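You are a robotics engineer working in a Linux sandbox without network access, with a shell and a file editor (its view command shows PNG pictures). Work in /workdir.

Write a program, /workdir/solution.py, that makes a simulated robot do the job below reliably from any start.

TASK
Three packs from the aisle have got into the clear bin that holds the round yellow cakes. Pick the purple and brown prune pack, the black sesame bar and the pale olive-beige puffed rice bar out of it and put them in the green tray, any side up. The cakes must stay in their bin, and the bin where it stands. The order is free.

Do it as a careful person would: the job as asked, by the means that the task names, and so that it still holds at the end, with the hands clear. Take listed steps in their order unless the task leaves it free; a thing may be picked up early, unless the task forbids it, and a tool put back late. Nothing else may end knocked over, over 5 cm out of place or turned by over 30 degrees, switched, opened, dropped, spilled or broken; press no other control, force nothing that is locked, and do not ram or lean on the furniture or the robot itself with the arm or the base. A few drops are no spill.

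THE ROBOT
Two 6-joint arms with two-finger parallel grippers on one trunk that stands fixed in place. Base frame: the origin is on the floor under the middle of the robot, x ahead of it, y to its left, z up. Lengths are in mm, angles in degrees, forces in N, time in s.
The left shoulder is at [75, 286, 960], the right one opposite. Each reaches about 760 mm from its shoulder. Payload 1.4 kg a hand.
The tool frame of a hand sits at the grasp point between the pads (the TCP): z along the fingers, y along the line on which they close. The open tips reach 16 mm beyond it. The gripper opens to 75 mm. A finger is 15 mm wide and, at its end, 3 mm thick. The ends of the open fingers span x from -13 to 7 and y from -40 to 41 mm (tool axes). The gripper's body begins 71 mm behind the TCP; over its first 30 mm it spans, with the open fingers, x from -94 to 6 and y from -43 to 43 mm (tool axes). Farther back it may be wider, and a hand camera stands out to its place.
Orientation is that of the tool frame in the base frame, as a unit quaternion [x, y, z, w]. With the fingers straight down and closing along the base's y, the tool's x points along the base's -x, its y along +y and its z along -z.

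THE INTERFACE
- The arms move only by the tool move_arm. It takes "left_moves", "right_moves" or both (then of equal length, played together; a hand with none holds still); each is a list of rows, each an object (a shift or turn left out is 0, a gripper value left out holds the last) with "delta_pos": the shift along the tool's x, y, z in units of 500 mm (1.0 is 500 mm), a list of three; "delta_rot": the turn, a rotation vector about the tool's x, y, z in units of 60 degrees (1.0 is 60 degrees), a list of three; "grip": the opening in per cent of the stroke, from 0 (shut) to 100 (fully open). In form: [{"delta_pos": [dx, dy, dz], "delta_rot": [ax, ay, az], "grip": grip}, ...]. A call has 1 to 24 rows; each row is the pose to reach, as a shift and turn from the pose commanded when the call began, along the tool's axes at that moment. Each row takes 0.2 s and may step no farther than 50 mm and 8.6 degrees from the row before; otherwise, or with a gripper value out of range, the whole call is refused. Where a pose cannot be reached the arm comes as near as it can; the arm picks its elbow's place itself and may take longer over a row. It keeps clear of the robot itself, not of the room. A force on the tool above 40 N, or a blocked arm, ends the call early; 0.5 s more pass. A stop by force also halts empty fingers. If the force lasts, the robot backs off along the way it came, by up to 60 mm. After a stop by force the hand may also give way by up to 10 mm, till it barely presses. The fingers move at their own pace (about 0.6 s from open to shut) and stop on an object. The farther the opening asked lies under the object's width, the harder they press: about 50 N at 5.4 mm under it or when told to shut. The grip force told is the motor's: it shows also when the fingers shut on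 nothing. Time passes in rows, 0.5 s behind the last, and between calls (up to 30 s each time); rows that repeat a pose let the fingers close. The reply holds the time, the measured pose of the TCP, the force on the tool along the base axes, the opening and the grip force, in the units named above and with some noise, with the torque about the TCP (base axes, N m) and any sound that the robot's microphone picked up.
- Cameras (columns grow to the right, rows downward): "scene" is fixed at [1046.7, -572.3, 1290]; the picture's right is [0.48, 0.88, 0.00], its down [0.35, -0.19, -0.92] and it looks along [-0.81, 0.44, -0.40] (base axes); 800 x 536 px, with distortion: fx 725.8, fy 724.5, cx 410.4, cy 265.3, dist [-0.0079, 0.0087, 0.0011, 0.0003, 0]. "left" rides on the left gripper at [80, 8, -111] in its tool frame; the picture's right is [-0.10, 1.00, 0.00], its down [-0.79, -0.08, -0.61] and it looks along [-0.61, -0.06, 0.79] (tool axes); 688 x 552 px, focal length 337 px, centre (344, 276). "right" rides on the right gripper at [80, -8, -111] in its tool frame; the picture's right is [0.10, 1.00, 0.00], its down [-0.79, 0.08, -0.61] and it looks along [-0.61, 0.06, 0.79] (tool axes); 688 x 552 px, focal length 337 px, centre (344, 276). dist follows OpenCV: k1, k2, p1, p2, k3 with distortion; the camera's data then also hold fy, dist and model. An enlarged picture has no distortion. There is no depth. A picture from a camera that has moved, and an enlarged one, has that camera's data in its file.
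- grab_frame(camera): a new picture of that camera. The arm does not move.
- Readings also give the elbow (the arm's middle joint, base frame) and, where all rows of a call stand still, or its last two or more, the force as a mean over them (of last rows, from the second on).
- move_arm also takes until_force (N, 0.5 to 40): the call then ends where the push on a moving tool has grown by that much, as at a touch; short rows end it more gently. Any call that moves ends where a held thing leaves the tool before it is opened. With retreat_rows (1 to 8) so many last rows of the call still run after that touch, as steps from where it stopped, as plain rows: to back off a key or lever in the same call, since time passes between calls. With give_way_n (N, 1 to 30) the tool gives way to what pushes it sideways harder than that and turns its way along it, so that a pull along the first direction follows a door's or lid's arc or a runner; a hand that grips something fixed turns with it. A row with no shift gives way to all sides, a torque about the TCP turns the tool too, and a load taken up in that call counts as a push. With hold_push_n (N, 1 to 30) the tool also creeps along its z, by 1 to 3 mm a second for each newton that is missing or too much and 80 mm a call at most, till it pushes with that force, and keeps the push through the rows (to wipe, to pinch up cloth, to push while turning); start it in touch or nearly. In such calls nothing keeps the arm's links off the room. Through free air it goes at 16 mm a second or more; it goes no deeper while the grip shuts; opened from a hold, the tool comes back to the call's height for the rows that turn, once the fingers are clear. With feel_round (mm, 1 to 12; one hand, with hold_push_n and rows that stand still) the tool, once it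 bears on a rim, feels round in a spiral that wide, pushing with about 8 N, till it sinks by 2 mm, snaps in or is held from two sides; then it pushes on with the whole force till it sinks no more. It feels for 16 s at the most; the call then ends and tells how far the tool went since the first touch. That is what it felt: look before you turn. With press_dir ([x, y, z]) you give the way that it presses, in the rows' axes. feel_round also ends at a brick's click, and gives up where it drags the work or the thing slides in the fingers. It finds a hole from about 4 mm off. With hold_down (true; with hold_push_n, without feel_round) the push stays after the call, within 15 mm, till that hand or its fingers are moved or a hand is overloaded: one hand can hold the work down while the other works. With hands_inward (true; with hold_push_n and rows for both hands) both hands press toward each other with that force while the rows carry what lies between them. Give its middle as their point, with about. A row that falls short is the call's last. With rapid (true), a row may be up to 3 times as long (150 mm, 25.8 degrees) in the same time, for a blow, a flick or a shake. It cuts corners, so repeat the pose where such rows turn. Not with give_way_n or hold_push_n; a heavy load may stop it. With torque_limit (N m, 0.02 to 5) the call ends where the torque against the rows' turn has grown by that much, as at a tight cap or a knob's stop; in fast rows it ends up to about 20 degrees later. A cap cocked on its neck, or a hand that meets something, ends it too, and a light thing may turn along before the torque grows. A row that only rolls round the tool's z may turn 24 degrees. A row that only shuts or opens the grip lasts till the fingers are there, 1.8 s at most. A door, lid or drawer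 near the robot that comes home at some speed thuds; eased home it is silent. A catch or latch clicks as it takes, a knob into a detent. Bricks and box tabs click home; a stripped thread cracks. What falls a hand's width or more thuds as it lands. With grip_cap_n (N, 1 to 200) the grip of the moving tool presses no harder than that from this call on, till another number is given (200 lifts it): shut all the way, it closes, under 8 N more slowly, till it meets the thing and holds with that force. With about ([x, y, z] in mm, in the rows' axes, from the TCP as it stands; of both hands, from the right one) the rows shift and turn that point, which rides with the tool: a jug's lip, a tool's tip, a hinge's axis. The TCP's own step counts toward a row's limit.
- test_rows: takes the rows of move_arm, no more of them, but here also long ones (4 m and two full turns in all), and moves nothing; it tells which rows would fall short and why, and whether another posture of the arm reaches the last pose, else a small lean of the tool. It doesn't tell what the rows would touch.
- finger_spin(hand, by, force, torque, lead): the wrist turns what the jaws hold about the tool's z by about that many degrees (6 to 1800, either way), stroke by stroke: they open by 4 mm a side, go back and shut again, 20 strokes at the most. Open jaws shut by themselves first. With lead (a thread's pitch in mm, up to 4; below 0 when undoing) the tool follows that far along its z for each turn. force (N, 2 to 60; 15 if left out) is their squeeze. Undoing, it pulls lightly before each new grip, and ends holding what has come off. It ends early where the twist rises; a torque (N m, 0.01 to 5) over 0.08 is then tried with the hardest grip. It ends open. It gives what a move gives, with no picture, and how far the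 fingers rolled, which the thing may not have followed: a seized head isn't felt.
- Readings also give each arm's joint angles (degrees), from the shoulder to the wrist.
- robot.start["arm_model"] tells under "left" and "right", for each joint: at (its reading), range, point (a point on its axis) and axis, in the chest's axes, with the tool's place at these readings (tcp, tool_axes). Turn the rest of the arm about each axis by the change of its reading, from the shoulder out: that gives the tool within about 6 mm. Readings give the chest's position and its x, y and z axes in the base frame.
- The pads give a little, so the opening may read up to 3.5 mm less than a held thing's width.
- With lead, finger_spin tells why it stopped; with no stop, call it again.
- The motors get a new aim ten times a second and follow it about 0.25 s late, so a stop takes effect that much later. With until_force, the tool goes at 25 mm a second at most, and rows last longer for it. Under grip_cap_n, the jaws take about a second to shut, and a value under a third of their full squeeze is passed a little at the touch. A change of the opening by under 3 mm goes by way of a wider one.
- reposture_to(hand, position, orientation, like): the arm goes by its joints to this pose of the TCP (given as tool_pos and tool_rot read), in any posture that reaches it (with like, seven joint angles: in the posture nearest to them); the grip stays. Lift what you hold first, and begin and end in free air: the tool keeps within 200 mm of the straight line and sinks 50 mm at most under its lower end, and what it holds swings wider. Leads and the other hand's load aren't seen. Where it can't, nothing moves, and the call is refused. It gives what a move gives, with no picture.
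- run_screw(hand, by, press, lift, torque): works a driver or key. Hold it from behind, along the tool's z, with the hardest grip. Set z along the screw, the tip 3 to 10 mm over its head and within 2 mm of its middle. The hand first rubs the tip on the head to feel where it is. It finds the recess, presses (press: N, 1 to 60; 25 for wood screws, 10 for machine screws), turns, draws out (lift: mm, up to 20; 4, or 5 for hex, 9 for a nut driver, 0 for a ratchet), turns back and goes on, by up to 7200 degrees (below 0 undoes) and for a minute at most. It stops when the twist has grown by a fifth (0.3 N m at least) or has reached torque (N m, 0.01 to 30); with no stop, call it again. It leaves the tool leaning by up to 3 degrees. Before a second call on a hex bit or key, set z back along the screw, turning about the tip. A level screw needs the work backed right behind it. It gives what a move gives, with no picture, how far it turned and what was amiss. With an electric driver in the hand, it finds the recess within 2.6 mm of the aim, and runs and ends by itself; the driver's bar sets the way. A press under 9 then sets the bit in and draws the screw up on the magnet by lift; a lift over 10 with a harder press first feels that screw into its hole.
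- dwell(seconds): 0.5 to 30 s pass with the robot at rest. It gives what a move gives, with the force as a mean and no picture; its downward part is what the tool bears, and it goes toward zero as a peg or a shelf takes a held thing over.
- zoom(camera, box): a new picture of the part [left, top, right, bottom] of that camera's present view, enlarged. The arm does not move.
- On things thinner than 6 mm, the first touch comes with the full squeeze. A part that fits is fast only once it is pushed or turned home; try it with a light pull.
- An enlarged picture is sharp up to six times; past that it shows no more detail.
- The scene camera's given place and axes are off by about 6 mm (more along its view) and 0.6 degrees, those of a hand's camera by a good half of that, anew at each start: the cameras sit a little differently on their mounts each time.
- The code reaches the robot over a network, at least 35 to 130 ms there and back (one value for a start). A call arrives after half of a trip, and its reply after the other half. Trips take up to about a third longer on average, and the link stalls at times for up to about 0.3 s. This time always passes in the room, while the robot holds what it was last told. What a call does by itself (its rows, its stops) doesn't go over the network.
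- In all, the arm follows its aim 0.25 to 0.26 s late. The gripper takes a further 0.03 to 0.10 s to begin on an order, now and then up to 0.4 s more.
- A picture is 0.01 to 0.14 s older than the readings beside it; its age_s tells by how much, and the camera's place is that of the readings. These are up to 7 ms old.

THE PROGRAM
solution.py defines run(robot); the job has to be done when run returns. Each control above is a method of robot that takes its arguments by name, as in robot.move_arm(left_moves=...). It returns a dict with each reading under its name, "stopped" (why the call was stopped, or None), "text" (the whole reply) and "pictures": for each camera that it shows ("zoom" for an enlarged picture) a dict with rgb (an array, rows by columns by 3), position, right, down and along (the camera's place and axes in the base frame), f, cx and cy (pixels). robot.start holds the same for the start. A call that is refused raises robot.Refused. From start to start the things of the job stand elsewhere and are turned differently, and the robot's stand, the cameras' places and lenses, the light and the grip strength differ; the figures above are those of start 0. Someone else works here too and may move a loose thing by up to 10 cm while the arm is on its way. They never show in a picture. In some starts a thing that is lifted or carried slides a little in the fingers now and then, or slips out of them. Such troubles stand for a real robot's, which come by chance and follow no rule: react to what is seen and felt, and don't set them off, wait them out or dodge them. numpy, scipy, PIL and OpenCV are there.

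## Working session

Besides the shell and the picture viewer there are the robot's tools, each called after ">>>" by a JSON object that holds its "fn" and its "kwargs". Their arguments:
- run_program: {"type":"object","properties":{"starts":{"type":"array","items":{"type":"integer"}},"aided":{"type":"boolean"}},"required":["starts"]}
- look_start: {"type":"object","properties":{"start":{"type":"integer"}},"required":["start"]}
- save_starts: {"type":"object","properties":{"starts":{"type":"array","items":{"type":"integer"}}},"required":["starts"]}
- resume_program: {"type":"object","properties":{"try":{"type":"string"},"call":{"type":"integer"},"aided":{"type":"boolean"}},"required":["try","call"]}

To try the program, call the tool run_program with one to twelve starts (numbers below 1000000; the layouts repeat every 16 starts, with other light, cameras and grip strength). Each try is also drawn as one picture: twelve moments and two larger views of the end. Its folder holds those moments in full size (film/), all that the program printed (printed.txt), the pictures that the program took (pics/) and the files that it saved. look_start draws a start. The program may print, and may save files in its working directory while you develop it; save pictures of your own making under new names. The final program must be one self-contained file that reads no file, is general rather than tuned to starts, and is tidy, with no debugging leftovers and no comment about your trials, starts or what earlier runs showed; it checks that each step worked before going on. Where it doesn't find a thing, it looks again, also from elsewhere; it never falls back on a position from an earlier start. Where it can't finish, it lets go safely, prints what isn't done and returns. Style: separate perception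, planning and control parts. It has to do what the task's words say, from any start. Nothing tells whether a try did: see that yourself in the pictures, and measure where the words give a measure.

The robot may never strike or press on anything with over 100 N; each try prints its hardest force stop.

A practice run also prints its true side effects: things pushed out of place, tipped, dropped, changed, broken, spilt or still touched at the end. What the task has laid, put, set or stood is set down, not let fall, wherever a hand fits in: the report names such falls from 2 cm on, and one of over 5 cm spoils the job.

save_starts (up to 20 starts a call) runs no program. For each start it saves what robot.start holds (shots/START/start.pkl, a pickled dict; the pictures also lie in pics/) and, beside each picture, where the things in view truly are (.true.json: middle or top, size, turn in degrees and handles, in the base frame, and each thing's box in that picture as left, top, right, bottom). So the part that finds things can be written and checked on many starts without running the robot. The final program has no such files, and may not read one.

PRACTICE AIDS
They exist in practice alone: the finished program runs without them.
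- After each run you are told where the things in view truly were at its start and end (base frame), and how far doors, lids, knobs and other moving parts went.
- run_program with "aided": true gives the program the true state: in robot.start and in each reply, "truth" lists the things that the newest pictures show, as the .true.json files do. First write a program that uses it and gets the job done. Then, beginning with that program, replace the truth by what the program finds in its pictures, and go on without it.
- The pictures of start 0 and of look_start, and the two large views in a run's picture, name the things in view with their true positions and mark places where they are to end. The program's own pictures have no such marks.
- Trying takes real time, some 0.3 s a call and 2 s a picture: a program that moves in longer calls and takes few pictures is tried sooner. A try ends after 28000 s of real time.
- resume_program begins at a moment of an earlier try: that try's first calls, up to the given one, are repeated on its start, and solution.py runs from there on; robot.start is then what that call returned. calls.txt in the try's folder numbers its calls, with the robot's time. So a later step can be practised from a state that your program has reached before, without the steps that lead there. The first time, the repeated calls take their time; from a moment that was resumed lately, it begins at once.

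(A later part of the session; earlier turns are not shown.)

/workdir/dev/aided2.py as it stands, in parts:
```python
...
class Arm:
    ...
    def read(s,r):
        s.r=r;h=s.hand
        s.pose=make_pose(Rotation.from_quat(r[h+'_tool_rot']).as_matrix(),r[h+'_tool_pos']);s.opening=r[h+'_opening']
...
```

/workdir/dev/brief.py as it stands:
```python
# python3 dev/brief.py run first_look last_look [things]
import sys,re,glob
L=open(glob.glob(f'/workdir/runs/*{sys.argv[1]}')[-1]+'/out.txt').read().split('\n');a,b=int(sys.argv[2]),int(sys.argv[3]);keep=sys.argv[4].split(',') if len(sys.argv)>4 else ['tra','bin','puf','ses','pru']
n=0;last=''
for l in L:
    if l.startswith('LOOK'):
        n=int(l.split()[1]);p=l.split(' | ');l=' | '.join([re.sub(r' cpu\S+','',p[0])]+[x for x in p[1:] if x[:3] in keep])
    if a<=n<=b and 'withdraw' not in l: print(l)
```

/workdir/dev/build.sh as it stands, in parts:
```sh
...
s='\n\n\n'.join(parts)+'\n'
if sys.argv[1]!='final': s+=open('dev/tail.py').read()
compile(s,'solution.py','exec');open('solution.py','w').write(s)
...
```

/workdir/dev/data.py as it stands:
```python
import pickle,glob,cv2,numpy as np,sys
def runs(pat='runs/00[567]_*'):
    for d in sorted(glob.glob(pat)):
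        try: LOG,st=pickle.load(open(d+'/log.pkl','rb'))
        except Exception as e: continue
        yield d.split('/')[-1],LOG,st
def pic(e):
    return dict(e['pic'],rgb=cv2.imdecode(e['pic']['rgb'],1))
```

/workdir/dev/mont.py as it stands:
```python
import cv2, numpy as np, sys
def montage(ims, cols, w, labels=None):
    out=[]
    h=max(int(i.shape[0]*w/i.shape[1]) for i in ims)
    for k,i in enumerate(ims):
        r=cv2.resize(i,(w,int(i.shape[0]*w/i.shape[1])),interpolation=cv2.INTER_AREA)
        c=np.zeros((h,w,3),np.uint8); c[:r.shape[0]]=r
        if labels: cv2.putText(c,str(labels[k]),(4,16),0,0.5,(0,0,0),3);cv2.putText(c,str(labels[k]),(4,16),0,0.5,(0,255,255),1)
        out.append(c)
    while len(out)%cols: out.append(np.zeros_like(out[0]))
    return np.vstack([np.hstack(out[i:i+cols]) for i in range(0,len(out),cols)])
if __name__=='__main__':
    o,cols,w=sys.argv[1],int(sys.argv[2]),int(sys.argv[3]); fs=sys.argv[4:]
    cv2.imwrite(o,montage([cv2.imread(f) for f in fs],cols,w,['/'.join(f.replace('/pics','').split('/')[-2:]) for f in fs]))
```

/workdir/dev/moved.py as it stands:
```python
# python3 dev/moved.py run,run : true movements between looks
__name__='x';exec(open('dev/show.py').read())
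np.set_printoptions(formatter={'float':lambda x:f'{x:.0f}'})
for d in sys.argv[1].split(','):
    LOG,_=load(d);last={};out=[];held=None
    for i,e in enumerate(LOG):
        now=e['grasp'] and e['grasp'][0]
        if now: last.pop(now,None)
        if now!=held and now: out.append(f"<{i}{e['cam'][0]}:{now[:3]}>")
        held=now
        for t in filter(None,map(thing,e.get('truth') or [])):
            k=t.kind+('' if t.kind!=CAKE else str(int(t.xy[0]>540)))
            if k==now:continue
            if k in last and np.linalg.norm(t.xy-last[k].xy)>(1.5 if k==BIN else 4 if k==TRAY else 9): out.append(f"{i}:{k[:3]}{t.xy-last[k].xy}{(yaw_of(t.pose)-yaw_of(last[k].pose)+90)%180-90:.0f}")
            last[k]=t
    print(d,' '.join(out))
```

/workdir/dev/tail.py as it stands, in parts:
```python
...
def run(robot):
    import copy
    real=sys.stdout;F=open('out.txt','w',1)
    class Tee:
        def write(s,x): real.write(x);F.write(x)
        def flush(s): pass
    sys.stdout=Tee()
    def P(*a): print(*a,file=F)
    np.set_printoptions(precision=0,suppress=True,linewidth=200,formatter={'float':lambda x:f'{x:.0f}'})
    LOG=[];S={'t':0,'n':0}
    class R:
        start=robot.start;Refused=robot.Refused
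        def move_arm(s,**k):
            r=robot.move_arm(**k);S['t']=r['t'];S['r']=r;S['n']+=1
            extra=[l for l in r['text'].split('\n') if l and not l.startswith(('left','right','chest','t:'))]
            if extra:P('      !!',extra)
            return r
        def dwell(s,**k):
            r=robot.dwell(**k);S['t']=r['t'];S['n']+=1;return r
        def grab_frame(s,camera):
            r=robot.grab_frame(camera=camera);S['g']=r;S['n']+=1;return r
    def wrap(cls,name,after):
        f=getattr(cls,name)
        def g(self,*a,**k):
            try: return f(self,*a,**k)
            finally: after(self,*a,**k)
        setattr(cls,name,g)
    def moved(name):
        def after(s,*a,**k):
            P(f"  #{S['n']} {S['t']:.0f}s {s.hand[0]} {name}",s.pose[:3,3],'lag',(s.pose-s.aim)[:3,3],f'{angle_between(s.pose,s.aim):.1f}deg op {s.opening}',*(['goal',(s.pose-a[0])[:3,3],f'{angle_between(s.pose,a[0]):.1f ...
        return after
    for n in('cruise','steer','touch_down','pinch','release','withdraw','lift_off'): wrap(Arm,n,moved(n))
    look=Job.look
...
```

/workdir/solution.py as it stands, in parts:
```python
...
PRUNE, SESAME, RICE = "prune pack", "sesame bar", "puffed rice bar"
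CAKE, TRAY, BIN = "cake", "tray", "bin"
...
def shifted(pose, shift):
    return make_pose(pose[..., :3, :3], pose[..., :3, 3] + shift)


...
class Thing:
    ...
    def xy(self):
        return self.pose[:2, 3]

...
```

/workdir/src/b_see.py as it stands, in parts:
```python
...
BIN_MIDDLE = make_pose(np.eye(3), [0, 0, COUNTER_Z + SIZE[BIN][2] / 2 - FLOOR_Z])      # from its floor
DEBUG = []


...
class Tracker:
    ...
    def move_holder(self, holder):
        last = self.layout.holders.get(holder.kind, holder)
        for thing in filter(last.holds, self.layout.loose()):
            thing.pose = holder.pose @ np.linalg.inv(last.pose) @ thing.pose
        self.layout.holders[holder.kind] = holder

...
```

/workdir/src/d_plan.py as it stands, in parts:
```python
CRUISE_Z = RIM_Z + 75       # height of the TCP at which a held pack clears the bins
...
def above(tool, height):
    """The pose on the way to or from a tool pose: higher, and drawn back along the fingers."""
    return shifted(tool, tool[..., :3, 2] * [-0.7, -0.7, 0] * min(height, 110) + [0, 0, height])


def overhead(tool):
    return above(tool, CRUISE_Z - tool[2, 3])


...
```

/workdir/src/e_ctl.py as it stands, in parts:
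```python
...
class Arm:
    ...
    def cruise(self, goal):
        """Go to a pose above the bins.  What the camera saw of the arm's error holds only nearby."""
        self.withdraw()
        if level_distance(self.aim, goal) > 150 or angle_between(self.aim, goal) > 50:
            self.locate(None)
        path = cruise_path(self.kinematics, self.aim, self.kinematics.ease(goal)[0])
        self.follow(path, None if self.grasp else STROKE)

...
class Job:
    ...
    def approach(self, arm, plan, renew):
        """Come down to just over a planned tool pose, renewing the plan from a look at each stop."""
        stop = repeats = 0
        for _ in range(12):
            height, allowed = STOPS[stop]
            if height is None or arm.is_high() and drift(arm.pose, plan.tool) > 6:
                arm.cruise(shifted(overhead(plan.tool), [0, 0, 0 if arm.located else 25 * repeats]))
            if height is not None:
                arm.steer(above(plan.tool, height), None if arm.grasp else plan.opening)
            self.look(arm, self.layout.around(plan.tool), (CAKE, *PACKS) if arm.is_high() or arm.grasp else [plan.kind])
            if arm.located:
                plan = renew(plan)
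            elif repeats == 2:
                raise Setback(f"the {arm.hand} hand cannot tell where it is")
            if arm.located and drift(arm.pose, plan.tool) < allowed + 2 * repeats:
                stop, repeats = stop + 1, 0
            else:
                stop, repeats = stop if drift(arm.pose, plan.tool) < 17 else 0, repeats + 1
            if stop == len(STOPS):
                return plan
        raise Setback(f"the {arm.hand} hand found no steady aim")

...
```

>>> {"fn": "run_program", "kwargs": {"starts": [28,31,16,17,20,21,24,25], "aided": true}}

```text
start 28: the program ran to its end; ended at 362 s after 206 calls; force stops 0; side effects: none; picture: runs/013_start28/film.png
truly, at the start (base frame, mm): prune pack middle [565.0, -210.0, 815.0], turned -90.0 degrees; returns tray middle [482.0, 157.0, 815.0], turned -55.0 degrees; sesame bar middle [569.0, -106.0, 814.0], turned -90.0 degrees; puffed rice bar middle [465.0, -115.0, 818.0], turned -90.0 degrees; egg cake pack middle [460.0, -220.0, 819.0], turned 0.0 degrees; egg yolk cake bin middle [549.0, -160.0, 862.0], turned -90.0 degrees; egg cake pack middle [660.0, -130.0, 819.0], turned -90.0 degrees
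truly, at the end (base frame, mm): prune pack middle [500.0, 204.0, 816.0]; returns tray middle [483.0, 162.0, 815.0], turned -55.0 degrees; sesame bar middle [444.0, 176.0, 814.0]; puffed rice bar middle [505.0, 108.0, 816.0]; egg cake pack middle [460.0, -220.0, 819.0], turned 0.0 degrees; egg yolk cake bin middle [549.0, -160.0, 862.0], turned -90.0 degrees; matcha wafer pack middle [685.0, 381.0, 830.0], turned -89.0 degrees; matcha wafer pack middle [706.0, 374.0, 869.0], turned -96.0 degrees; bayberry sachet middle [716.0, -351.0, 880.0], turned 61.0 degrees
t=362 calls=206 looks=36

start 31: the program ran to its end; ended at 308 s after 159 calls; force stops 0; side effects: none; picture: runs/013_start31/film.png
truly, at the start (base frame, mm): prune pack middle [515.0, -160.0, 815.0], turned -90.0 degrees; returns tray middle [448.0, 141.0, 815.0], turned 162.0 degrees; sesame bar middle [519.0, -56.0, 814.0], turned -90.0 degrees; puffed rice bar middle [415.0, -65.0, 818.0], turned -90.0 degrees; egg cake pack middle [410.0, -170.0, 819.0], turned 0.0 degrees; egg yolk cake bin middle [499.0, -110.0, 862.0], turned -90.0 degrees; bayberry sachet middle [640.0, -412.0, 849.0], turned 173.0 degrees; ginger biscuit pack middle [639.0, 84.0, 834.0], turned -91.0 degrees; ginger biscuit pack middle [656.0, 189.0, 878.0], turned -88.0 degrees; bayberry sachet middle [653.0, -417.0, 825.0], turned -91.0 degrees; ginger biscuit pack middle [641.0, 190.0, 833.0], turned -91.0 degrees
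truly, at the end (base frame, mm): prune pack middle [434.0, 186.0, 816.0]; returns tray middle [449.0, 141.0, 815.0], turned 162.0 degrees; sesame bar middle [406.0, 114.0, 814.0]; puffed rice bar middle [501.0, 128.0, 816.0]; egg cake pack middle [410.0, -170.0, 819.0], turned 0.0 degrees; egg yolk cake bin middle [499.0, -110.0, 862.0], turned -90.0 degrees; bayberry sachet middle [640.0, -412.0, 849.0], turned 173.0 degrees; matcha wafer pack middle [635.0, 431.0, 830.0], turned -89.0 degrees; matcha wafer pack middle [656.0, 424.0, 869.0], turned -96.0 degrees; matcha wafer pack middle [640.0, 325.0, 831.0], turned -89.0 degrees; bayberry sachet middle [666.0, -301.0, 880.0], turned 61.0 degrees; bayberry sachet middle [653.0, -417.0, 825.0], turned -91.0 degrees; bayberry sachet middle [663.0, -316.0, 846.0], turned -149.0 degrees; bayberry sachet middle [689.0, -284.0, 897.0], turned -92.0 degrees; matcha wafer pack middle [671.0, 431.0, 831.0], turned -89.0 degrees; matcha wafer pack middle [674.0, 324.0, 831.0], turned -89.0 degrees
truly, parts that move: top middle bench drawer slides from 0 (shut) to 400 (open) mm: 0 at the start, 0 to 0 on the way, 0 at the end
Setback: the prune pack is not where it was
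t=308 calls=159 looks=29

start 16: the program ran to its end; ended at 375 s after 187 calls; force stops 0; side effects: none; picture: runs/013_start16/film.png
truly, at the start (base frame, mm): prune pack middle [565.0, -210.0, 815.0], turned -90.0 degrees; returns tray middle [456.0, 112.0, 815.0], turned 76.0 degrees; sesame bar middle [569.0, -106.0, 814.0], turned -90.0 degrees; puffed rice bar middle [465.0, -115.0, 818.0], turned -90.0 degrees; egg cake pack middle [460.0, -220.0, 819.0], turned 0.0 degrees; egg yolk cake bin middle [549.0, -160.0, 862.0], turned -90.0 degrees
truly, at the end (base frame, mm): prune pack middle [430.0, 62.0, 815.0]; returns tray middle [457.0, 113.0, 815.0], turned 76.0 degrees; sesame bar middle [479.0, 111.0, 815.0]; puffed rice bar middle [454.0, 176.0, 816.0]; egg cake pack middle [460.0, -220.0, 819.0], turned 0.0 degrees; egg yolk cake bin middle [549.0, -160.0, 862.0], turned -90.0 degrees; matcha wafer pack middle [685.0, 381.0, 830.0], turned -89.0 degrees; matcha wafer pack middle [706.0, 374.0, 869.0], turned -96.0 degrees; bayberry sachet middle [690.0, -462.0, 849.0], turned 173.0 degrees; bayberry sachet middle [716.0, -351.0, 880.0], turned 61.0 degrees; matcha wafer pack middle [690.0, 275.0, 831.0], turned -89.0 degrees
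truly, parts that move: top left bench drawer slides from 0 (shut) to 400 (open) mm: 0 at the start, 0 to 0 on the way, 0 at the end
Setback: the puffed rice bar is not where it was
t=375 calls=187 looks=36

start 17: the program ran to its end; ended at 312 s after 161 calls; force stops 0; side effects: none; picture: runs/013_start17/film.png
truly, at the start (base frame, mm): prune pack middle [515.0, -210.0, 815.0], turned -90.0 degrees; returns tray middle [401.0, 153.0, 815.0], turned 0.0 degrees; sesame bar middle [519.0, -106.0, 814.0], turned -90.0 degrees; puffed rice bar middle [415.0, -115.0, 818.0], turned -90.0 degrees; egg cake pack middle [410.0, -220.0, 819.0], turned 0.0 degrees; egg yolk cake bin middle [499.0, -160.0, 862.0], turned -90.0 degrees; ginger biscuit pack middle [656.0, 139.0, 878.0], turned -88.0 degrees; ginger biscuit pack middle [639.0, 34.0, 834.0], turned -91.0 degrees; ginger biscuit pack middle [641.0, 140.0, 833.0], turned -91.0 degrees; bayberry sachet middle [640.0, -462.0, 849.0], turned 173.0 degrees
truly, at the end (base frame, mm): prune pack middle [445.0, 195.0, 815.0]; returns tray middle [403.0, 154.0, 815.0], turned 0.0 degrees; sesame bar middle [350.0, 131.0, 813.0]; puffed rice bar middle [430.0, 120.0, 816.0]; egg cake pack middle [410.0, -220.0, 819.0], turned 0.0 degrees; egg yolk cake bin middle [499.0, -160.0, 862.0], turned -90.0 degrees; matcha wafer pack middle [635.0, 381.0, 830.0], turned -89.0 degrees; matcha wafer pack middle [656.0, 374.0, 869.0], turned -96.0 degrees; bayberry sachet middle [666.0, -351.0, 880.0], turned 61.0 degrees; bayberry sachet middle [663.0, -366.0, 846.0], turned -149.0 degrees; matcha wafer pack middle [640.0, 275.0, 831.0], turned -89.0 degrees; bayberry sachet middle [689.0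, -334.0, 897.0], turned -92.0 degrees; matcha wafer pack middle [671.0, 381.0, 831.0], turned -89.0 degrees; bayberry sachet middle [669.0, -348.0, 813.0], turned 68.0 degrees; matcha wafer pack middle [674.0, 274.0, 831.0], turned -89.0 degrees; top middle bench drawer middle [536.0, -470.0, 657.0], slid to 0.0 (shut 0.0, open 400.0)
truly, parts that move: top middle bench drawer slides from 0 (shut) to 400 (open) mm: 0 at the start, 0 to 0 on the way, 0 at the end
Setback: the right hand cannot tell where it is
t=312 calls=161 looks=30

start 20: the program ran to its end; ended at 288 s after 159 calls; force stops 0; side effects: none; picture: runs/013_start20/film.png
truly, at the start (base frame, mm): prune pack middle [515.0, -210.0, 815.0], turned -90.0 degrees; returns tray middle [429.0, 147.0, 815.0], turned -150.0 degrees; sesame bar middle [519.0, -106.0, 814.0], turned -90.0 degrees; puffed rice bar middle [415.0, -115.0, 818.0], turned -90.0 degrees; egg yolk cake bin middle [499.0, -160.0, 862.0], turned -90.0 degrees; egg cake pack middle [410.0, -220.0, 819.0], turned 0.0 degrees; ginger biscuit pack middle [639.0, 34.0, 834.0], turned -91.0 degrees; ginger biscuit pack middle [656.0, 139.0, 878.0], turned -88.0 degrees; ginger biscuit pack middle [641.0, 140.0, 833.0], turned -91.0 degrees; egg cake pack middle [610.0, -130.0, 819.0], turned -90.0 degrees; bayberry sachet middle [640.0, -462.0, 849.0], turned 173.0 degrees
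truly, at the end (base frame, mm): prune pack middle [475.0, 200.0, 815.0]; returns tray middle [424.0, 148.0, 815.0], turned -149.0 degrees; sesame bar middle [432.0, 137.0, 813.0]; puffed rice bar middle [365.0, 127.0, 818.0]; egg cake pack middle [410.0, -220.0, 819.0], turned 0.0 degrees; egg yolk cake bin middle [499.0, -160.0, 862.0], turned -90.0 degrees; matcha wafer pack middle [635.0, 381.0, 830.0], turned -89.0 degrees; matcha wafer pack middle [656.0, 374.0, 869.0], turned -96.0 degrees; bayberry sachet middle [640.0, -462.0, 849.0], turned 173.0 degrees; bayberry sachet middle [666.0, -351.0, 880.0], turned 61.0 degrees; matcha wafer pack middle [640.0, 275.0, 831.0], turned -89.0 degrees; bayberry sachet middle [663.0, -366.0, 846.0], turned -149.0 degrees; bayberry sachet middle [689.0, -334.0, 897.0], turned -92.0 degrees; matcha wafer pack middle [671.0, 381.0, 831.0], turned -89.0 degrees; bayberry sachet middle [669.0, -348.0, 813.0], turned 68.0 degrees; matcha wafer pack middle [674.0, 274.0, 831.0], turned -89.0 degrees
Setback: the prune pack is not where it was
t=288 calls=159 looks=29

start 21: the program ran to its end; ended at 357 s after 183 calls; force stops 0; side effects: none; picture: runs/013_start21/film.png
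truly, at the start (base frame, mm): prune pack middle [515.0, -160.0, 815.0], turned -90.0 degrees; returns tray middle [437.0, 153.0, 815.0], turned -165.0 degrees; sesame bar middle [519.0, -56.0, 814.0], turned -90.0 degrees; puffed rice bar middle [415.0, -65.0, 818.0], turned -90.0 degrees; egg yolk cake bin middle [499.0, -110.0, 862.0], turned -90.0 degrees; egg cake pack middle [410.0, -170.0, 819.0], turned 0.0 degrees; ginger biscuit pack middle [639.0, 84.0, 834.0], turned -91.0 degrees; bayberry sachet middle [640.0, -412.0, 849.0], turned 173.0 degrees; ginger biscuit pack middle [656.0, 189.0, 878.0], turned -88.0 degrees; ginger biscuit pack middle [641.0, 190.0, 833.0], turned -91.0 degrees; egg cake pack middle [610.0, -80.0, 819.0], turned -90.0 degrees; bayberry sachet middle [653.0, -417.0, 825.0], turned -91.0 degrees
truly, at the end (base frame, mm): prune pack middle [411.0, 176.0, 816.0]; returns tray middle [440.0, 155.0, 815.0], turned -165.0 degrees; sesame bar middle [418.0, 116.0, 814.0]; puffed rice bar middle [509.0, 144.0, 816.0]; egg cake pack middle [410.0, -170.0, 819.0], turned 0.0 degrees; egg yolk cake bin middle [499.0, -110.0, 862.0], turned -90.0 degrees; bayberry sachet middle [640.0, -412.0, 849.0], turned 173.0 degrees; matcha wafer pack middle [635.0, 431.0, 830.0], turned -89.0 degrees; matcha wafer pack middle [656.0, 424.0, 869.0], turned -96.0 degrees; matcha wafer pack middle [640.0, 325.0, 831.0], turned -89.0 degrees; bayberry sachet middle [666.0, -301.0, 880.0], turned 61.0 degrees; bayberry sachet middle [653.0, -417.0, 825.0], turned -91.0 degrees; bayberry sachet middle [663.0, -316.0, 846.0], turned -149.0 degrees; matcha wafer pack middle [671.0, 431.0, 831.0], turned -89.0 degrees; bayberry sachet middle [689.0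, -284.0, 897.0], turned -92.0 degrees; matcha wafer pack middle [674.0, 324.0, 831.0], turned -89.0 degrees
truly, parts that move: top middle bench drawer slides from 0 (shut) to 400 (open) mm: 0 at the start, 0 to 0 on the way, 0 at the end
Setback: the puffed rice bar is not where it was
t=356 calls=183 looks=36

start 24: the program ran to its end; ended at 294 s after 153 calls; force stops 0; side effects: none; picture: runs/013_start24/film.png
truly, at the start (base frame, mm): prune pack middle [565.0, -210.0, 815.0], turned -90.0 degrees; returns tray middle [475.0, 82.0, 815.0], turned 170.0 degrees; sesame bar middle [569.0, -106.0, 814.0], turned -90.0 degrees; puffed rice bar middle [465.0, -115.0, 818.0], turned -90.0 degrees; egg cake pack middle [460.0, -220.0, 819.0], turned 0.0 degrees; egg yolk cake bin middle [549.0, -160.0, 862.0], turned -90.0 degrees; egg cake pack middle [660.0, -130.0, 819.0], turned -90.0 degrees; bayberry sachet middle [716.0, -351.0, 880.0], turned 61.0 degrees
truly, at the end (base frame, mm): prune pack middle [421.0, 66.0, 816.0]; returns tray middle [475.0, 82.0, 815.0], turned 170.0 degrees; sesame bar middle [508.0, 38.0, 816.0]; puffed rice bar middle [520.0, 102.0, 818.0]; egg cake pack middle [460.0, -220.0, 819.0], turned 0.0 degrees; egg yolk cake bin middle [549.0, -160.0, 862.0], turned -90.0 degrees; matcha wafer pack middle [685.0, 381.0, 830.0], turned -89.0 degrees; matcha wafer pack middle [706.0, 374.0, 869.0], turned -96.0 degrees; bayberry sachet middle [690.0, -462.0, 849.0], turned 173.0 degrees; bayberry sachet middle [716.0, -351.0, 880.0], turned 61.0 degrees; matcha wafer pack middle [690.0, 275.0, 831.0], turned -89.0 degrees
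truly, parts that move: top left bench drawer slides from 0 (shut) to 400 (open) mm: 0 at the start, 0 to 0 on the way, 0 at the end
t=294 calls=153 looks=27

start 25: the program ran to its end; ended at 290 s after 153 calls; force stops 0; side effects: none; picture: runs/013_start25/film.png
truly, at the start (base frame, mm): prune pack middle [565.0, -210.0, 815.0], turned -90.0 degrees; returns tray middle [483.0, 108.0, 815.0], turned 170.0 degrees; sesame bar middle [569.0, -106.0, 814.0], turned -90.0 degrees; puffed rice bar middle [465.0, -115.0, 818.0], turned -90.0 degrees; egg cake pack middle [460.0, -220.0, 819.0], turned 0.0 degrees; egg yolk cake bin middle [549.0, -160.0, 862.0], turned -90.0 degrees
truly, at the end (base frame, mm): prune pack middle [422.0, 91.0, 815.0]; returns tray middle [483.0, 108.0, 815.0], turned 170.0 degrees; sesame bar middle [519.0, 71.0, 816.0]; puffed rice bar middle [528.0, 137.0, 818.0]; egg cake pack middle [460.0, -220.0, 819.0], turned 0.0 degrees; egg yolk cake bin middle [549.0, -160.0, 862.0], turned -90.0 degrees; matcha wafer pack middle [685.0, 381.0, 830.0], turned -89.0 degrees; matcha wafer pack middle [706.0, 374.0, 869.0], turned -96.0 degrees; bayberry sachet middle [716.0, -351.0, 880.0], turned 61.0 degrees; matcha wafer pack middle [690.0, 275.0, 831.0], turned -89.0 degrees
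truly, parts that move: top left bench drawer slides from 0 (shut) to 400 (open) mm: 0 at the start, 0 to 0 on the way, 0 at the end
t=290 calls=153 looks=28
```

```bash
cd /workdir; export OMP_NUM_THREADS=1 OPENBLAS_NUM_THREADS=1; python3 dev/moved.py 013_start28,013_start31,013_start16,013_start17,013_start20,013_start21,013_start24,013_start25; grep -H "MOVE\|Setback\|!!" runs/013_*/out.txt | sed 's/runs.013_//; s/.out.txt//'
```

```text
013_start28 <6r:puf> <16l:puf> 16:tra[2 5]1 <23r:ses> <30r:pru>
013_start31 <5l:puf> <12r:ses> 18:pru[19 51]1 <23r:pru>
013_start16 4:puf[-30 4]-1 9:puf[45 4]2 <13r:puf> <20r:ses> <29r:pru>
013_start17 <5r:puf> <17r:ses> <24r:pru>
013_start20 <5r:puf> <12r:ses> 18:pru[-7 79]0 <23r:pru> 26:tra[-5 -2]0
013_start21 4:puf[-30 -5]0 10:puf[42 4]1 <14l:puf> <21r:ses> <30r:pru>
013_start24 <7r:puf> <14r:ses> <21r:pru>
013_start25 <5r:puf> <14r:ses> <22r:pru>
start16:MOVE right puffed rice bar grasp 15 op 67 spot 13 [453 106] 2
start16:Setback: the puffed rice bar is not where it was
start16:MOVE nudge right puffed rice bar 16 [45 -3 0]
start16:MOVE right puffed rice bar grasp 11 op 75.0 spot 15 [433 111] 2
start16:MOVE right sesame bar grasp 4 op 75.0 spot 15 [465 95] 1
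start16:MOVE right prune pack grasp 12 op 75.0 spot 3 [413 58] 0
start17:MOVE right puffed rice bar grasp 18 op 67 spot 20 [433 123] 2
start17:Setback: the right hand cannot tell where it is
start17:MOVE right sesame bar grasp 4 op 75.0 spot 40 [342 131] 1
start17:MOVE right prune pack grasp 4 op 75.0 spot 24 [441 193] 0
start20:MOVE right puffed rice bar grasp 23 op 75.0 spot 25 [379 106] 2
start20:MOVE right sesame bar grasp 4 op 75.0 spot 28 [431 143] 1
start20:MOVE right prune pack grasp 4 op 75.0 spot 39 [475 192] 0
start20:Setback: the prune pack is not where it was
start20:MOVE right prune pack grasp 18 op 75.0 spot 39 [475 192] 0
start21:MOVE right puffed rice bar grasp 20 op 75.0 spot 38 [371 159] 2
start21:Setback: the puffed rice bar is not where it was
start21:MOVE nudge right puffed rice bar 21 [45 -3 0]
start21:MOVE left puffed rice bar grasp 28 op 75.0 spot 23 [506 131] 2
start21:MOVE right sesame bar grasp 4 op 75.0 spot 21 [412 103] 1
start21:MOVE right prune pack grasp 3 op 75.0 spot 28 [404 173] 0
start24:MOVE right puffed rice bar grasp 13 op 75.0 spot 19 [509 95] 2
start24:MOVE right sesame bar grasp 7 op 75.0 spot 14 [494 27] 1
start24:MOVE right prune pack grasp 7 op 75.0 spot 10 [408 59] 0
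start25:MOVE right puffed rice bar grasp 13 op 75.0 spot 26 [525 121] 2
start25:MOVE right sesame bar grasp 7 op 75.0 spot 15 [513 52] 1
start25:MOVE right prune pack grasp 14 op 75.0 spot 7 [425 82] 0
start28:MOVE right puffed rice bar grasp 20 op 75.0 spot 5 [526 152] 0
start28:MOVE left puffed rice bar grasp 3 op 75.0 spot 15 [504 100] 2
start28:MOVE right sesame bar grasp 8 op 75.0 spot 24 [443 168] 1
start28:MOVE right prune pack grasp 15 op 75.0 spot 29 [509 210] 0
start31:MOVE left puffed rice bar grasp 37 op 67 spot 3 [501 106] 2
start31:MOVE right sesame bar grasp 3 op 75.0 spot 6 [403 101] 1
start31:MOVE right prune pack grasp 5 op 75.0 spot 11 [427 174] 0
start31:Setback: the prune pack is not where it was
start31:MOVE right prune pack grasp 29 op 65 spot 6 [427 174] 0
```

```bash
cd /workdir; grep -c UNSIGHTED runs/013_*/out.txt; python3 dev/brief.py 013_start17 0 8 bin,tra
```

```text
runs/013_start16/out.txt:0
runs/013_start17/out.txt:3
runs/013_start20/out.txt:0
runs/013_start21/out.txt:0
runs/013_start24/out.txt:2
runs/013_start25/out.txt:0
runs/013_start28/out.txt:2
runs/013_start31/out.txt:0
  #1 4s l cruise [286 378 1010] lag [-4 -2 -0] 1.0deg op 74.9
  #3 11s r cruise [479 -181 1062] lag [-1 -1 2] 0.6deg op 75.0
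LOOK 0 #4 bin corr[-0 0 4][0 4 0] | bin[496 -157]-1 s0.70/0.6 E[-5 3]-1
  #6 20s r cruise [291 -378 1010] lag [1 2 -0] 0.5deg op 75.0
  #8 26s l cruise [478 183 1062] lag [-2 3 2] 0.8deg op 74.9
LOOK 1 #9 tray corr[0 0 -0][0 -1 -0] | bin[506 -151]-2 s0.60/0.3 E[6 9]-2 | tra[406 158]-1 s0.97/0.8 E[5 5]-1
MOVE right puffed rice bar grasp 18 op 67 spot 20 [433 123] 2
  #11 42s l cruise [292 379 1010] lag [2 -1 0] 0.6deg op 74.9
  #13 49s r cruise [417 -134 999] lag [-2 -2 -1] 0.3deg op 75.0
LOOK 2 #14 bin corr[5 12 4][-2 3 -1] | bin[506 -151]-2 s0.60/0.3 E[6 9]-2 | tra[406 158]-1 s0.97/0.8 E[5 5]-1
     plan [420 -105 822] head 89 lean 20 roll 0 cost 17 drift 4
  #15 53s r steer [420 -121 913] lag [-1 3 6] 0.8deg op 67.1
LOOK 3 #16 bin corr[5 12 3][-1 3 -1] | bin[506 -151]-2 s0.60/0.3 E[6 9]-2 | tra[406 158]-1 s0.97/0.8 E[5 5]-1
     plan [421 -106 822] head 88 lean 20 roll 0 cost 16 drift 3
  #17 57s r steer [423 -118 873] lag [3 -0 5] 0.6deg op 67.1
LOOK 4 #18 bin corr[6 7 3][1 2 -2] | bin[506 -151]-2 s0.60/0.3 E[6 9]-2 | tra[406 158]-1 s0.97/0.8 E[5 5]-1
     plan [422 -106 822] head 87 lean 20 roll 0 cost 18 drift 4
  #19 60s r steer [420 -114 862] lag [0 -0 3] 0.6deg op 67.1
  #20 61s r steer [423 -105 839] lag [1 0 5] 0.6deg op 67.1
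  #25 65s r touch_down [425 -104 829] lag [3 1 5] 1.5deg op 67.1 goal [2 1 7] 1.1deg read z 826.0
  #29 70s r pinch [424 -104 829] lag [3 1 5] 1.2deg op 29.1
  #33 90s r cruise [408 130 1000] lag [2 -1 -0] 0.7deg op 25.6
     in_fingers True 25.6
LOOK 5 #34 tray UNSIGHTED corr[0 0 0][0 0 0] | bin[506 -151]-2 s0.60/0.3 E[6 9]-2 | tra[406 158]-1 s0.97/0.8 E[5 5]-1
  #35 91s r cruise [408 130 1010] lag [2 -1 -15] 1.9deg op 25.6
     in_fingers True 25.6
LOOK 6 #36 tray UNSIGHTED corr[0 0 0][0 0 0] | bin[506 -151]-2 s0.60/0.3 E[6 9]-2 | tra[406 158]-1 s0.97/0.8 E[5 5]-1
  #37 93s r cruise [409 131 1041] lag [2 0 -9] 1.3deg op 25.6
     in_fingers True 25.6
LOOK 7 #38 tray UNSIGHTED corr[0 0 0][0 0 0] | bin[506 -151]-2 s0.60/0.3 E[6 9]-2 | tra[406 158]-1 s0.97/0.8 E[5 5]-1
Setback: the right hand cannot tell where it is
  #39 97s r cruise [407 130 1000] lag [1 -1 0] 0.3deg op 22.3
     in_fingers True 22.3
LOOK 8 #40 tray corr[5 -25 -10][1 0 0] | bin[506 -151]-2 s0.60/0.3 E[6 9]-2 | tra[406 158]-1 s0.97/0.8 E[5 5]-1
     plan [431 123 824] head -18 lean 22 roll -5 cost 27 drift 18
  #41 100s r cruise [402 123 992] lag [2 -2 -8] 1.2deg op 22.3
  #42 102s r steer [406 126 911] lag [-1 1 2] 0.6deg op 22.3
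     in_fingers True 22.3
```

```bash
cd /workdir; export OMP_NUM_THREADS=1 OPENBLAS_NUM_THREADS=1; cat dev/common.py; python3 dev/show.py 013_start17 5:9 4 400 c; grep -h UNSIGHTED runs/013_start2[48]/out.txt | cut -c1-100
```

```text
import sys,time;sys.path.insert(0,'/workdir/dev')
from data import *
from mont import montage
for f in ('a_head','b_see','c_kin','d_plan'): exec(open(f'/workdir/src/{f}.py').read())
np.set_printoptions(precision=2,suppress=True,linewidth=200)
COL=np.array([[230,230,230],[150,150,150],[20,20,20],[200,0,160],[50,80,130],[0,0,220],[0,170,255],[60,190,190],[60,160,0],[255,200,120],[90,40,40]],np.uint8)
def thing(o):
    k={'egg cake pack':CAKE,'returns tray':TRAY,'egg yolk cake bin':BIN}.get(o['name'],o['name'])
    if 'corners' in o:
        c=np.array(o['corners']);u=c[1]-c[0]+c[2]-c[3];v=c[2]-c[1]+c[3]-c[0];u=max(u,v,key=np.linalg.norm);o=dict(o,yaw=np.degrees(np.arctan2(u[1],u[0])))
    if k in SIZE: return Thing(k,make_pose(about('z',o.get('yaw',-90)+(90 if k==BIN else 0)),np.array(o['centre'])+([1.5,0,0] if k==BIN else 0)))
def campose(p):
    u,_,v=np.linalg.svd(np.transpose([p['right'],p['down'],p['along']]));return make_pose(u@v,p['position'])
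def toolpose(r,h): return make_pose(Rotation.from_quat(r[h+'_tool_rot']).as_matrix(),r[h+'_tool_pos'])
def mkview(e,C=None):
    p=pic(e);h=e['cam'];T=toolpose(e['read'],h);o=e['read'][h+'_opening'];C0=campose(p)
    if C is not None:T=C@np.linalg.inv(C0)@T
    return View(p,C0 if C is None else C,[apply(T,x) for x in (finger_points(o,-1),finger_points(o,1),palm_points(o))])
def draw(im,v,t,col,z=0):
    P=apply(t.pose,np.array([[-1,-1,z],[1,-1,z],[1,1,z],[-1,1,z]])*t.half)
    cv2.polylines(im,[v.pixels(P).clip(-3000,3000).astype(np.int32)],True,col,1,cv2.LINE_AA)

def cams(d):
    st=pickle.load(open(f"/workdir/shots/{int(d.split('start')[1])%16}/start.pkl",'rb'))
    return {h:HandCamera(st['pictures'][h],toolpose(st,h)) for h in('left','right')}
def camview(cs,e):
    c=cs[e['cam']];p=pic(e);o=e['read'][e['cam']+'_opening']
    load=apply(make_pose(about('y',-20),[0,0,0]),grid([-58,58],[-34,34],[-12,16])) if e['tag'][3:] in('lifted','carried','low') else None
    return c.view(p,c.tool_reading(p),o,load)
def drawbin(im,v,t,col):
    for a,b in zip(*(v.pixels(apply(t.pose,x)).clip(-3000,3000).astype(int) for x in (lambda b:(b.points,b.ahead))(BinEdges(v,20,5)))): cv2.line(im,tuple(a),tuple(b),col,1,cv2.LINE_AA)
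LOOK 0 #3 cpu0.2 bin UNSIGHTED corr[0 0 0][0 0 0] | 
LOOK 2 #10 cpu0.1 bin UNSIGHTED corr[0 0 1][-0 4 -0] | tra[469 75]-12 s0.99/0.9 E[-6 -7]-2 | ses[557
LOOK 6 #34 cpu0.2 tray UNSIGHTED corr[0 0 0][0 0 0] | bin[568 -155]0 s0.75/0.3 E[17 5]0 | tra[487 15
LOOK 7 #36 cpu0.2 tray UNSIGHTED corr[0 0 0][0 0 0] | bin[568 -155]0 s0.75/0.3 E[17 5]0 | tra[487 15
```

View /workdir/pics/m.jpg

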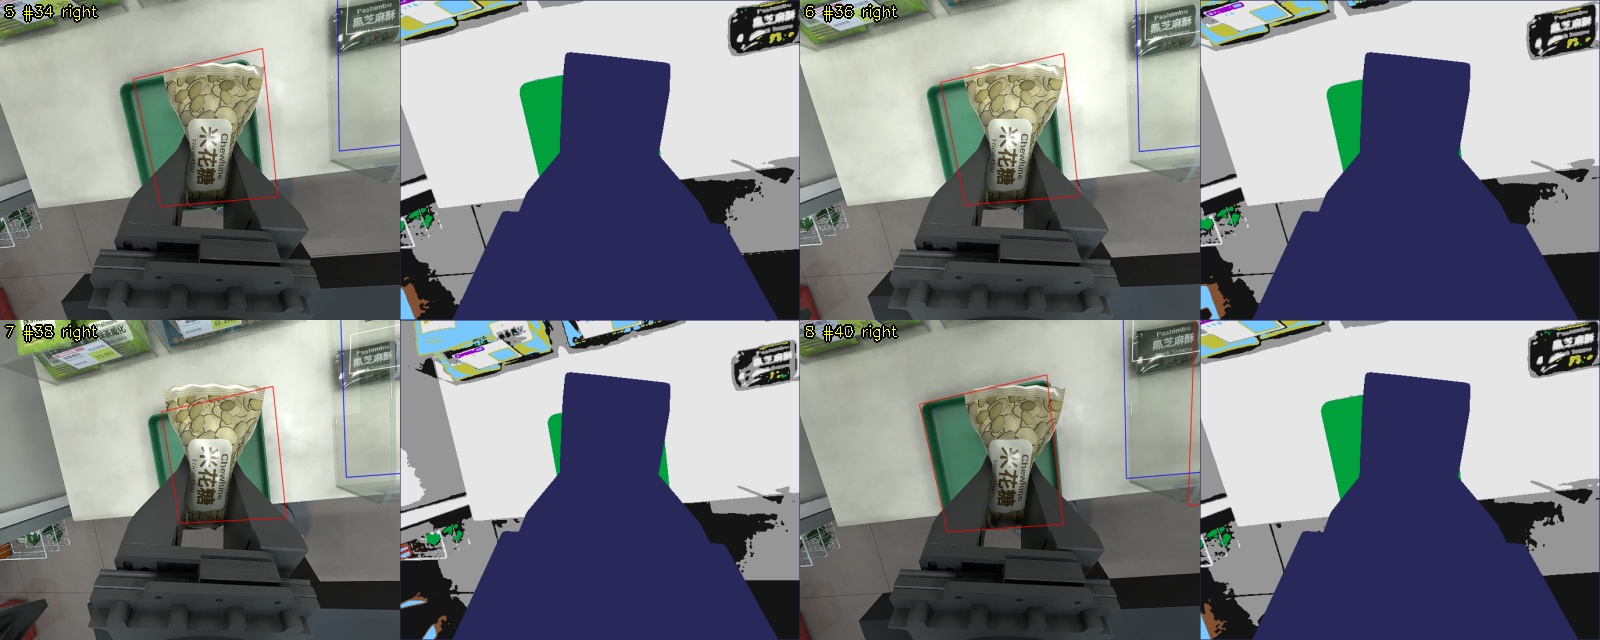

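```bash
cd /workdir; cp -r src dev/src_v3; python3 - <<'P'
import re
p='src/e_ctl.py';s=open(p).read()
s=s.replace("""                arm.cruise(shifted(overhead(plan.tool), [0, 0, 0 if arm.located else 25 * repeats]))
""","""                arm.cruise(vantage(plan.tool, 0 if arm.located else repeats, loaded=arm.grasp is not None))
""")
open(p,'w').write(s)
p='src/d_plan.py';s=open(p).read()
s=s.replace('''def overhead(tool):
    return above(tool, CRUISE_Z - tool[2, 3])
''','''def vantage(tool, number, loaded):
    """A pose high over a tool pose.  Later ones are higher or, to see past a held pack, to either side."""
    pose = above(tool, CRUISE_Z - tool[2, 3])
    return shifted(pose, tool[:3, 1] * [1, 1, 0] * (0, 50, -50)[number % 3] if loaded else [0, 0, 25 * number])
''')
open(p,'w').write(s)
p='src/b_see.py';s=open(p).read()
s=s.replace("DEBUG = []\n","")
s=re.sub(r"    DEBUG\.append.*\n","",s)
open(p,'w').write(s)
p='dev/tail.py';s=open(p).read()
s=s.replace("""        def move_arm(s,**k):
""","""        def move_arm(s,**k):
            f=sys._getframe(1);arm=f.f_locals['self'];names=[]
            while f: names.append(f.f_code.co_name);f=f.f_back
            for d in list(S['drops']):
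                kind,phase,share=d
                if arm.grasp and arm.grasp.kind==kind and (phase=='lift' and 'withdraw' in names and 'pick' in names or phase=='carry' and 'cruise' in names and 'withdraw' not in names):
                    key=arm.hand+'_moves';rows=k[key]
                    ys=np.array([(arm.command@np.r_[np.array(r['delta_pos'])*500,1])[:3] for r in rows])
                    hit=np.flatnonzero(ys[:,2]>share if phase=='lift' else ys[:,1]>S['job'].layout.holders[BIN].xy[1]+share)
                    if not len(hit): continue
                    S['drops'].remove(d)
                    robot.move_arm(**{key:rows[:hit[0]+1]});robot.move_arm(**{key:[{'grip':100}]*2});r=robot.move_arm(**{key:[{'grip':0}]*2});S['n']+=3
                    print('INJECTED drop',d,r[arm.hand+'_tool_pos'])
                    return dict(r,stopped='the held thing left the tool')
""")
s=s.replace("LOG=[];S={'t':0,'n':0}","""LOG=[];S={'t':0,'n':0}
    import os,re
    m=re.search(r'start(\\d+)',os.getcwd());key=round(robot.start['left_tool_pos'][0]*10)
    cases=globals().get('CASES',[{}]);case=cases[(int(m.group(1)) if m else key)%len(cases)]
    if case: print('CASE',case,bool(m))
    S['drops']=list(case.get('drops',[]));S['tray']=dict(case.get('tray',{}))
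    ji=Job.__init__
    def ji2(job,r): ji(job,r);S['job']=job
    Job.__init__=ji2
    pl=Job.place
    def pl2(job,arm,move):
        d=S['tray'].pop(arm.grasp.kind,None)
        if d is not None:
            t=job.layout.holders[TRAY];job.tracker.move_holder(replace(t,pose=shifted(t.pose,[*d,0])));print('INJECTED tray belief',d)
        return pl(job,arm,move)
    Job.place=pl2""")
open(p,'w').write(s)
P
grep -n overhead src/*.py dev/*.py
cat > dev/cases1.py <<'P'

CASES=[dict(drops=[(RICE,'lift',900)]),
       dict(drops=[(SESAME,'carry',110)]),
       dict(drops=[(PRUNE,'carry',165)]),
       dict(drops=[(RICE,'carry',140)],tray={SESAME:(50,-60)}),
       dict(drops=[(PRUNE,'lift',980)],tray={RICE:(-30,85)}),
       dict(drops=[(SESAME,'carry',205)],tray={PRUNE:(-60,-30)}),
       dict(drops=[(RICE,'carry',85),(PRUNE,'carry',60)]),
       dict(drops=[(SESAME,'lift',950),(PRUNE,'carry',230)])]
P
dev/build.sh; cat dev/cases1.py >> solution.py; python3 -c "import ast;ast.parse(open('solution.py').read())"
```

```text
(no output)
```

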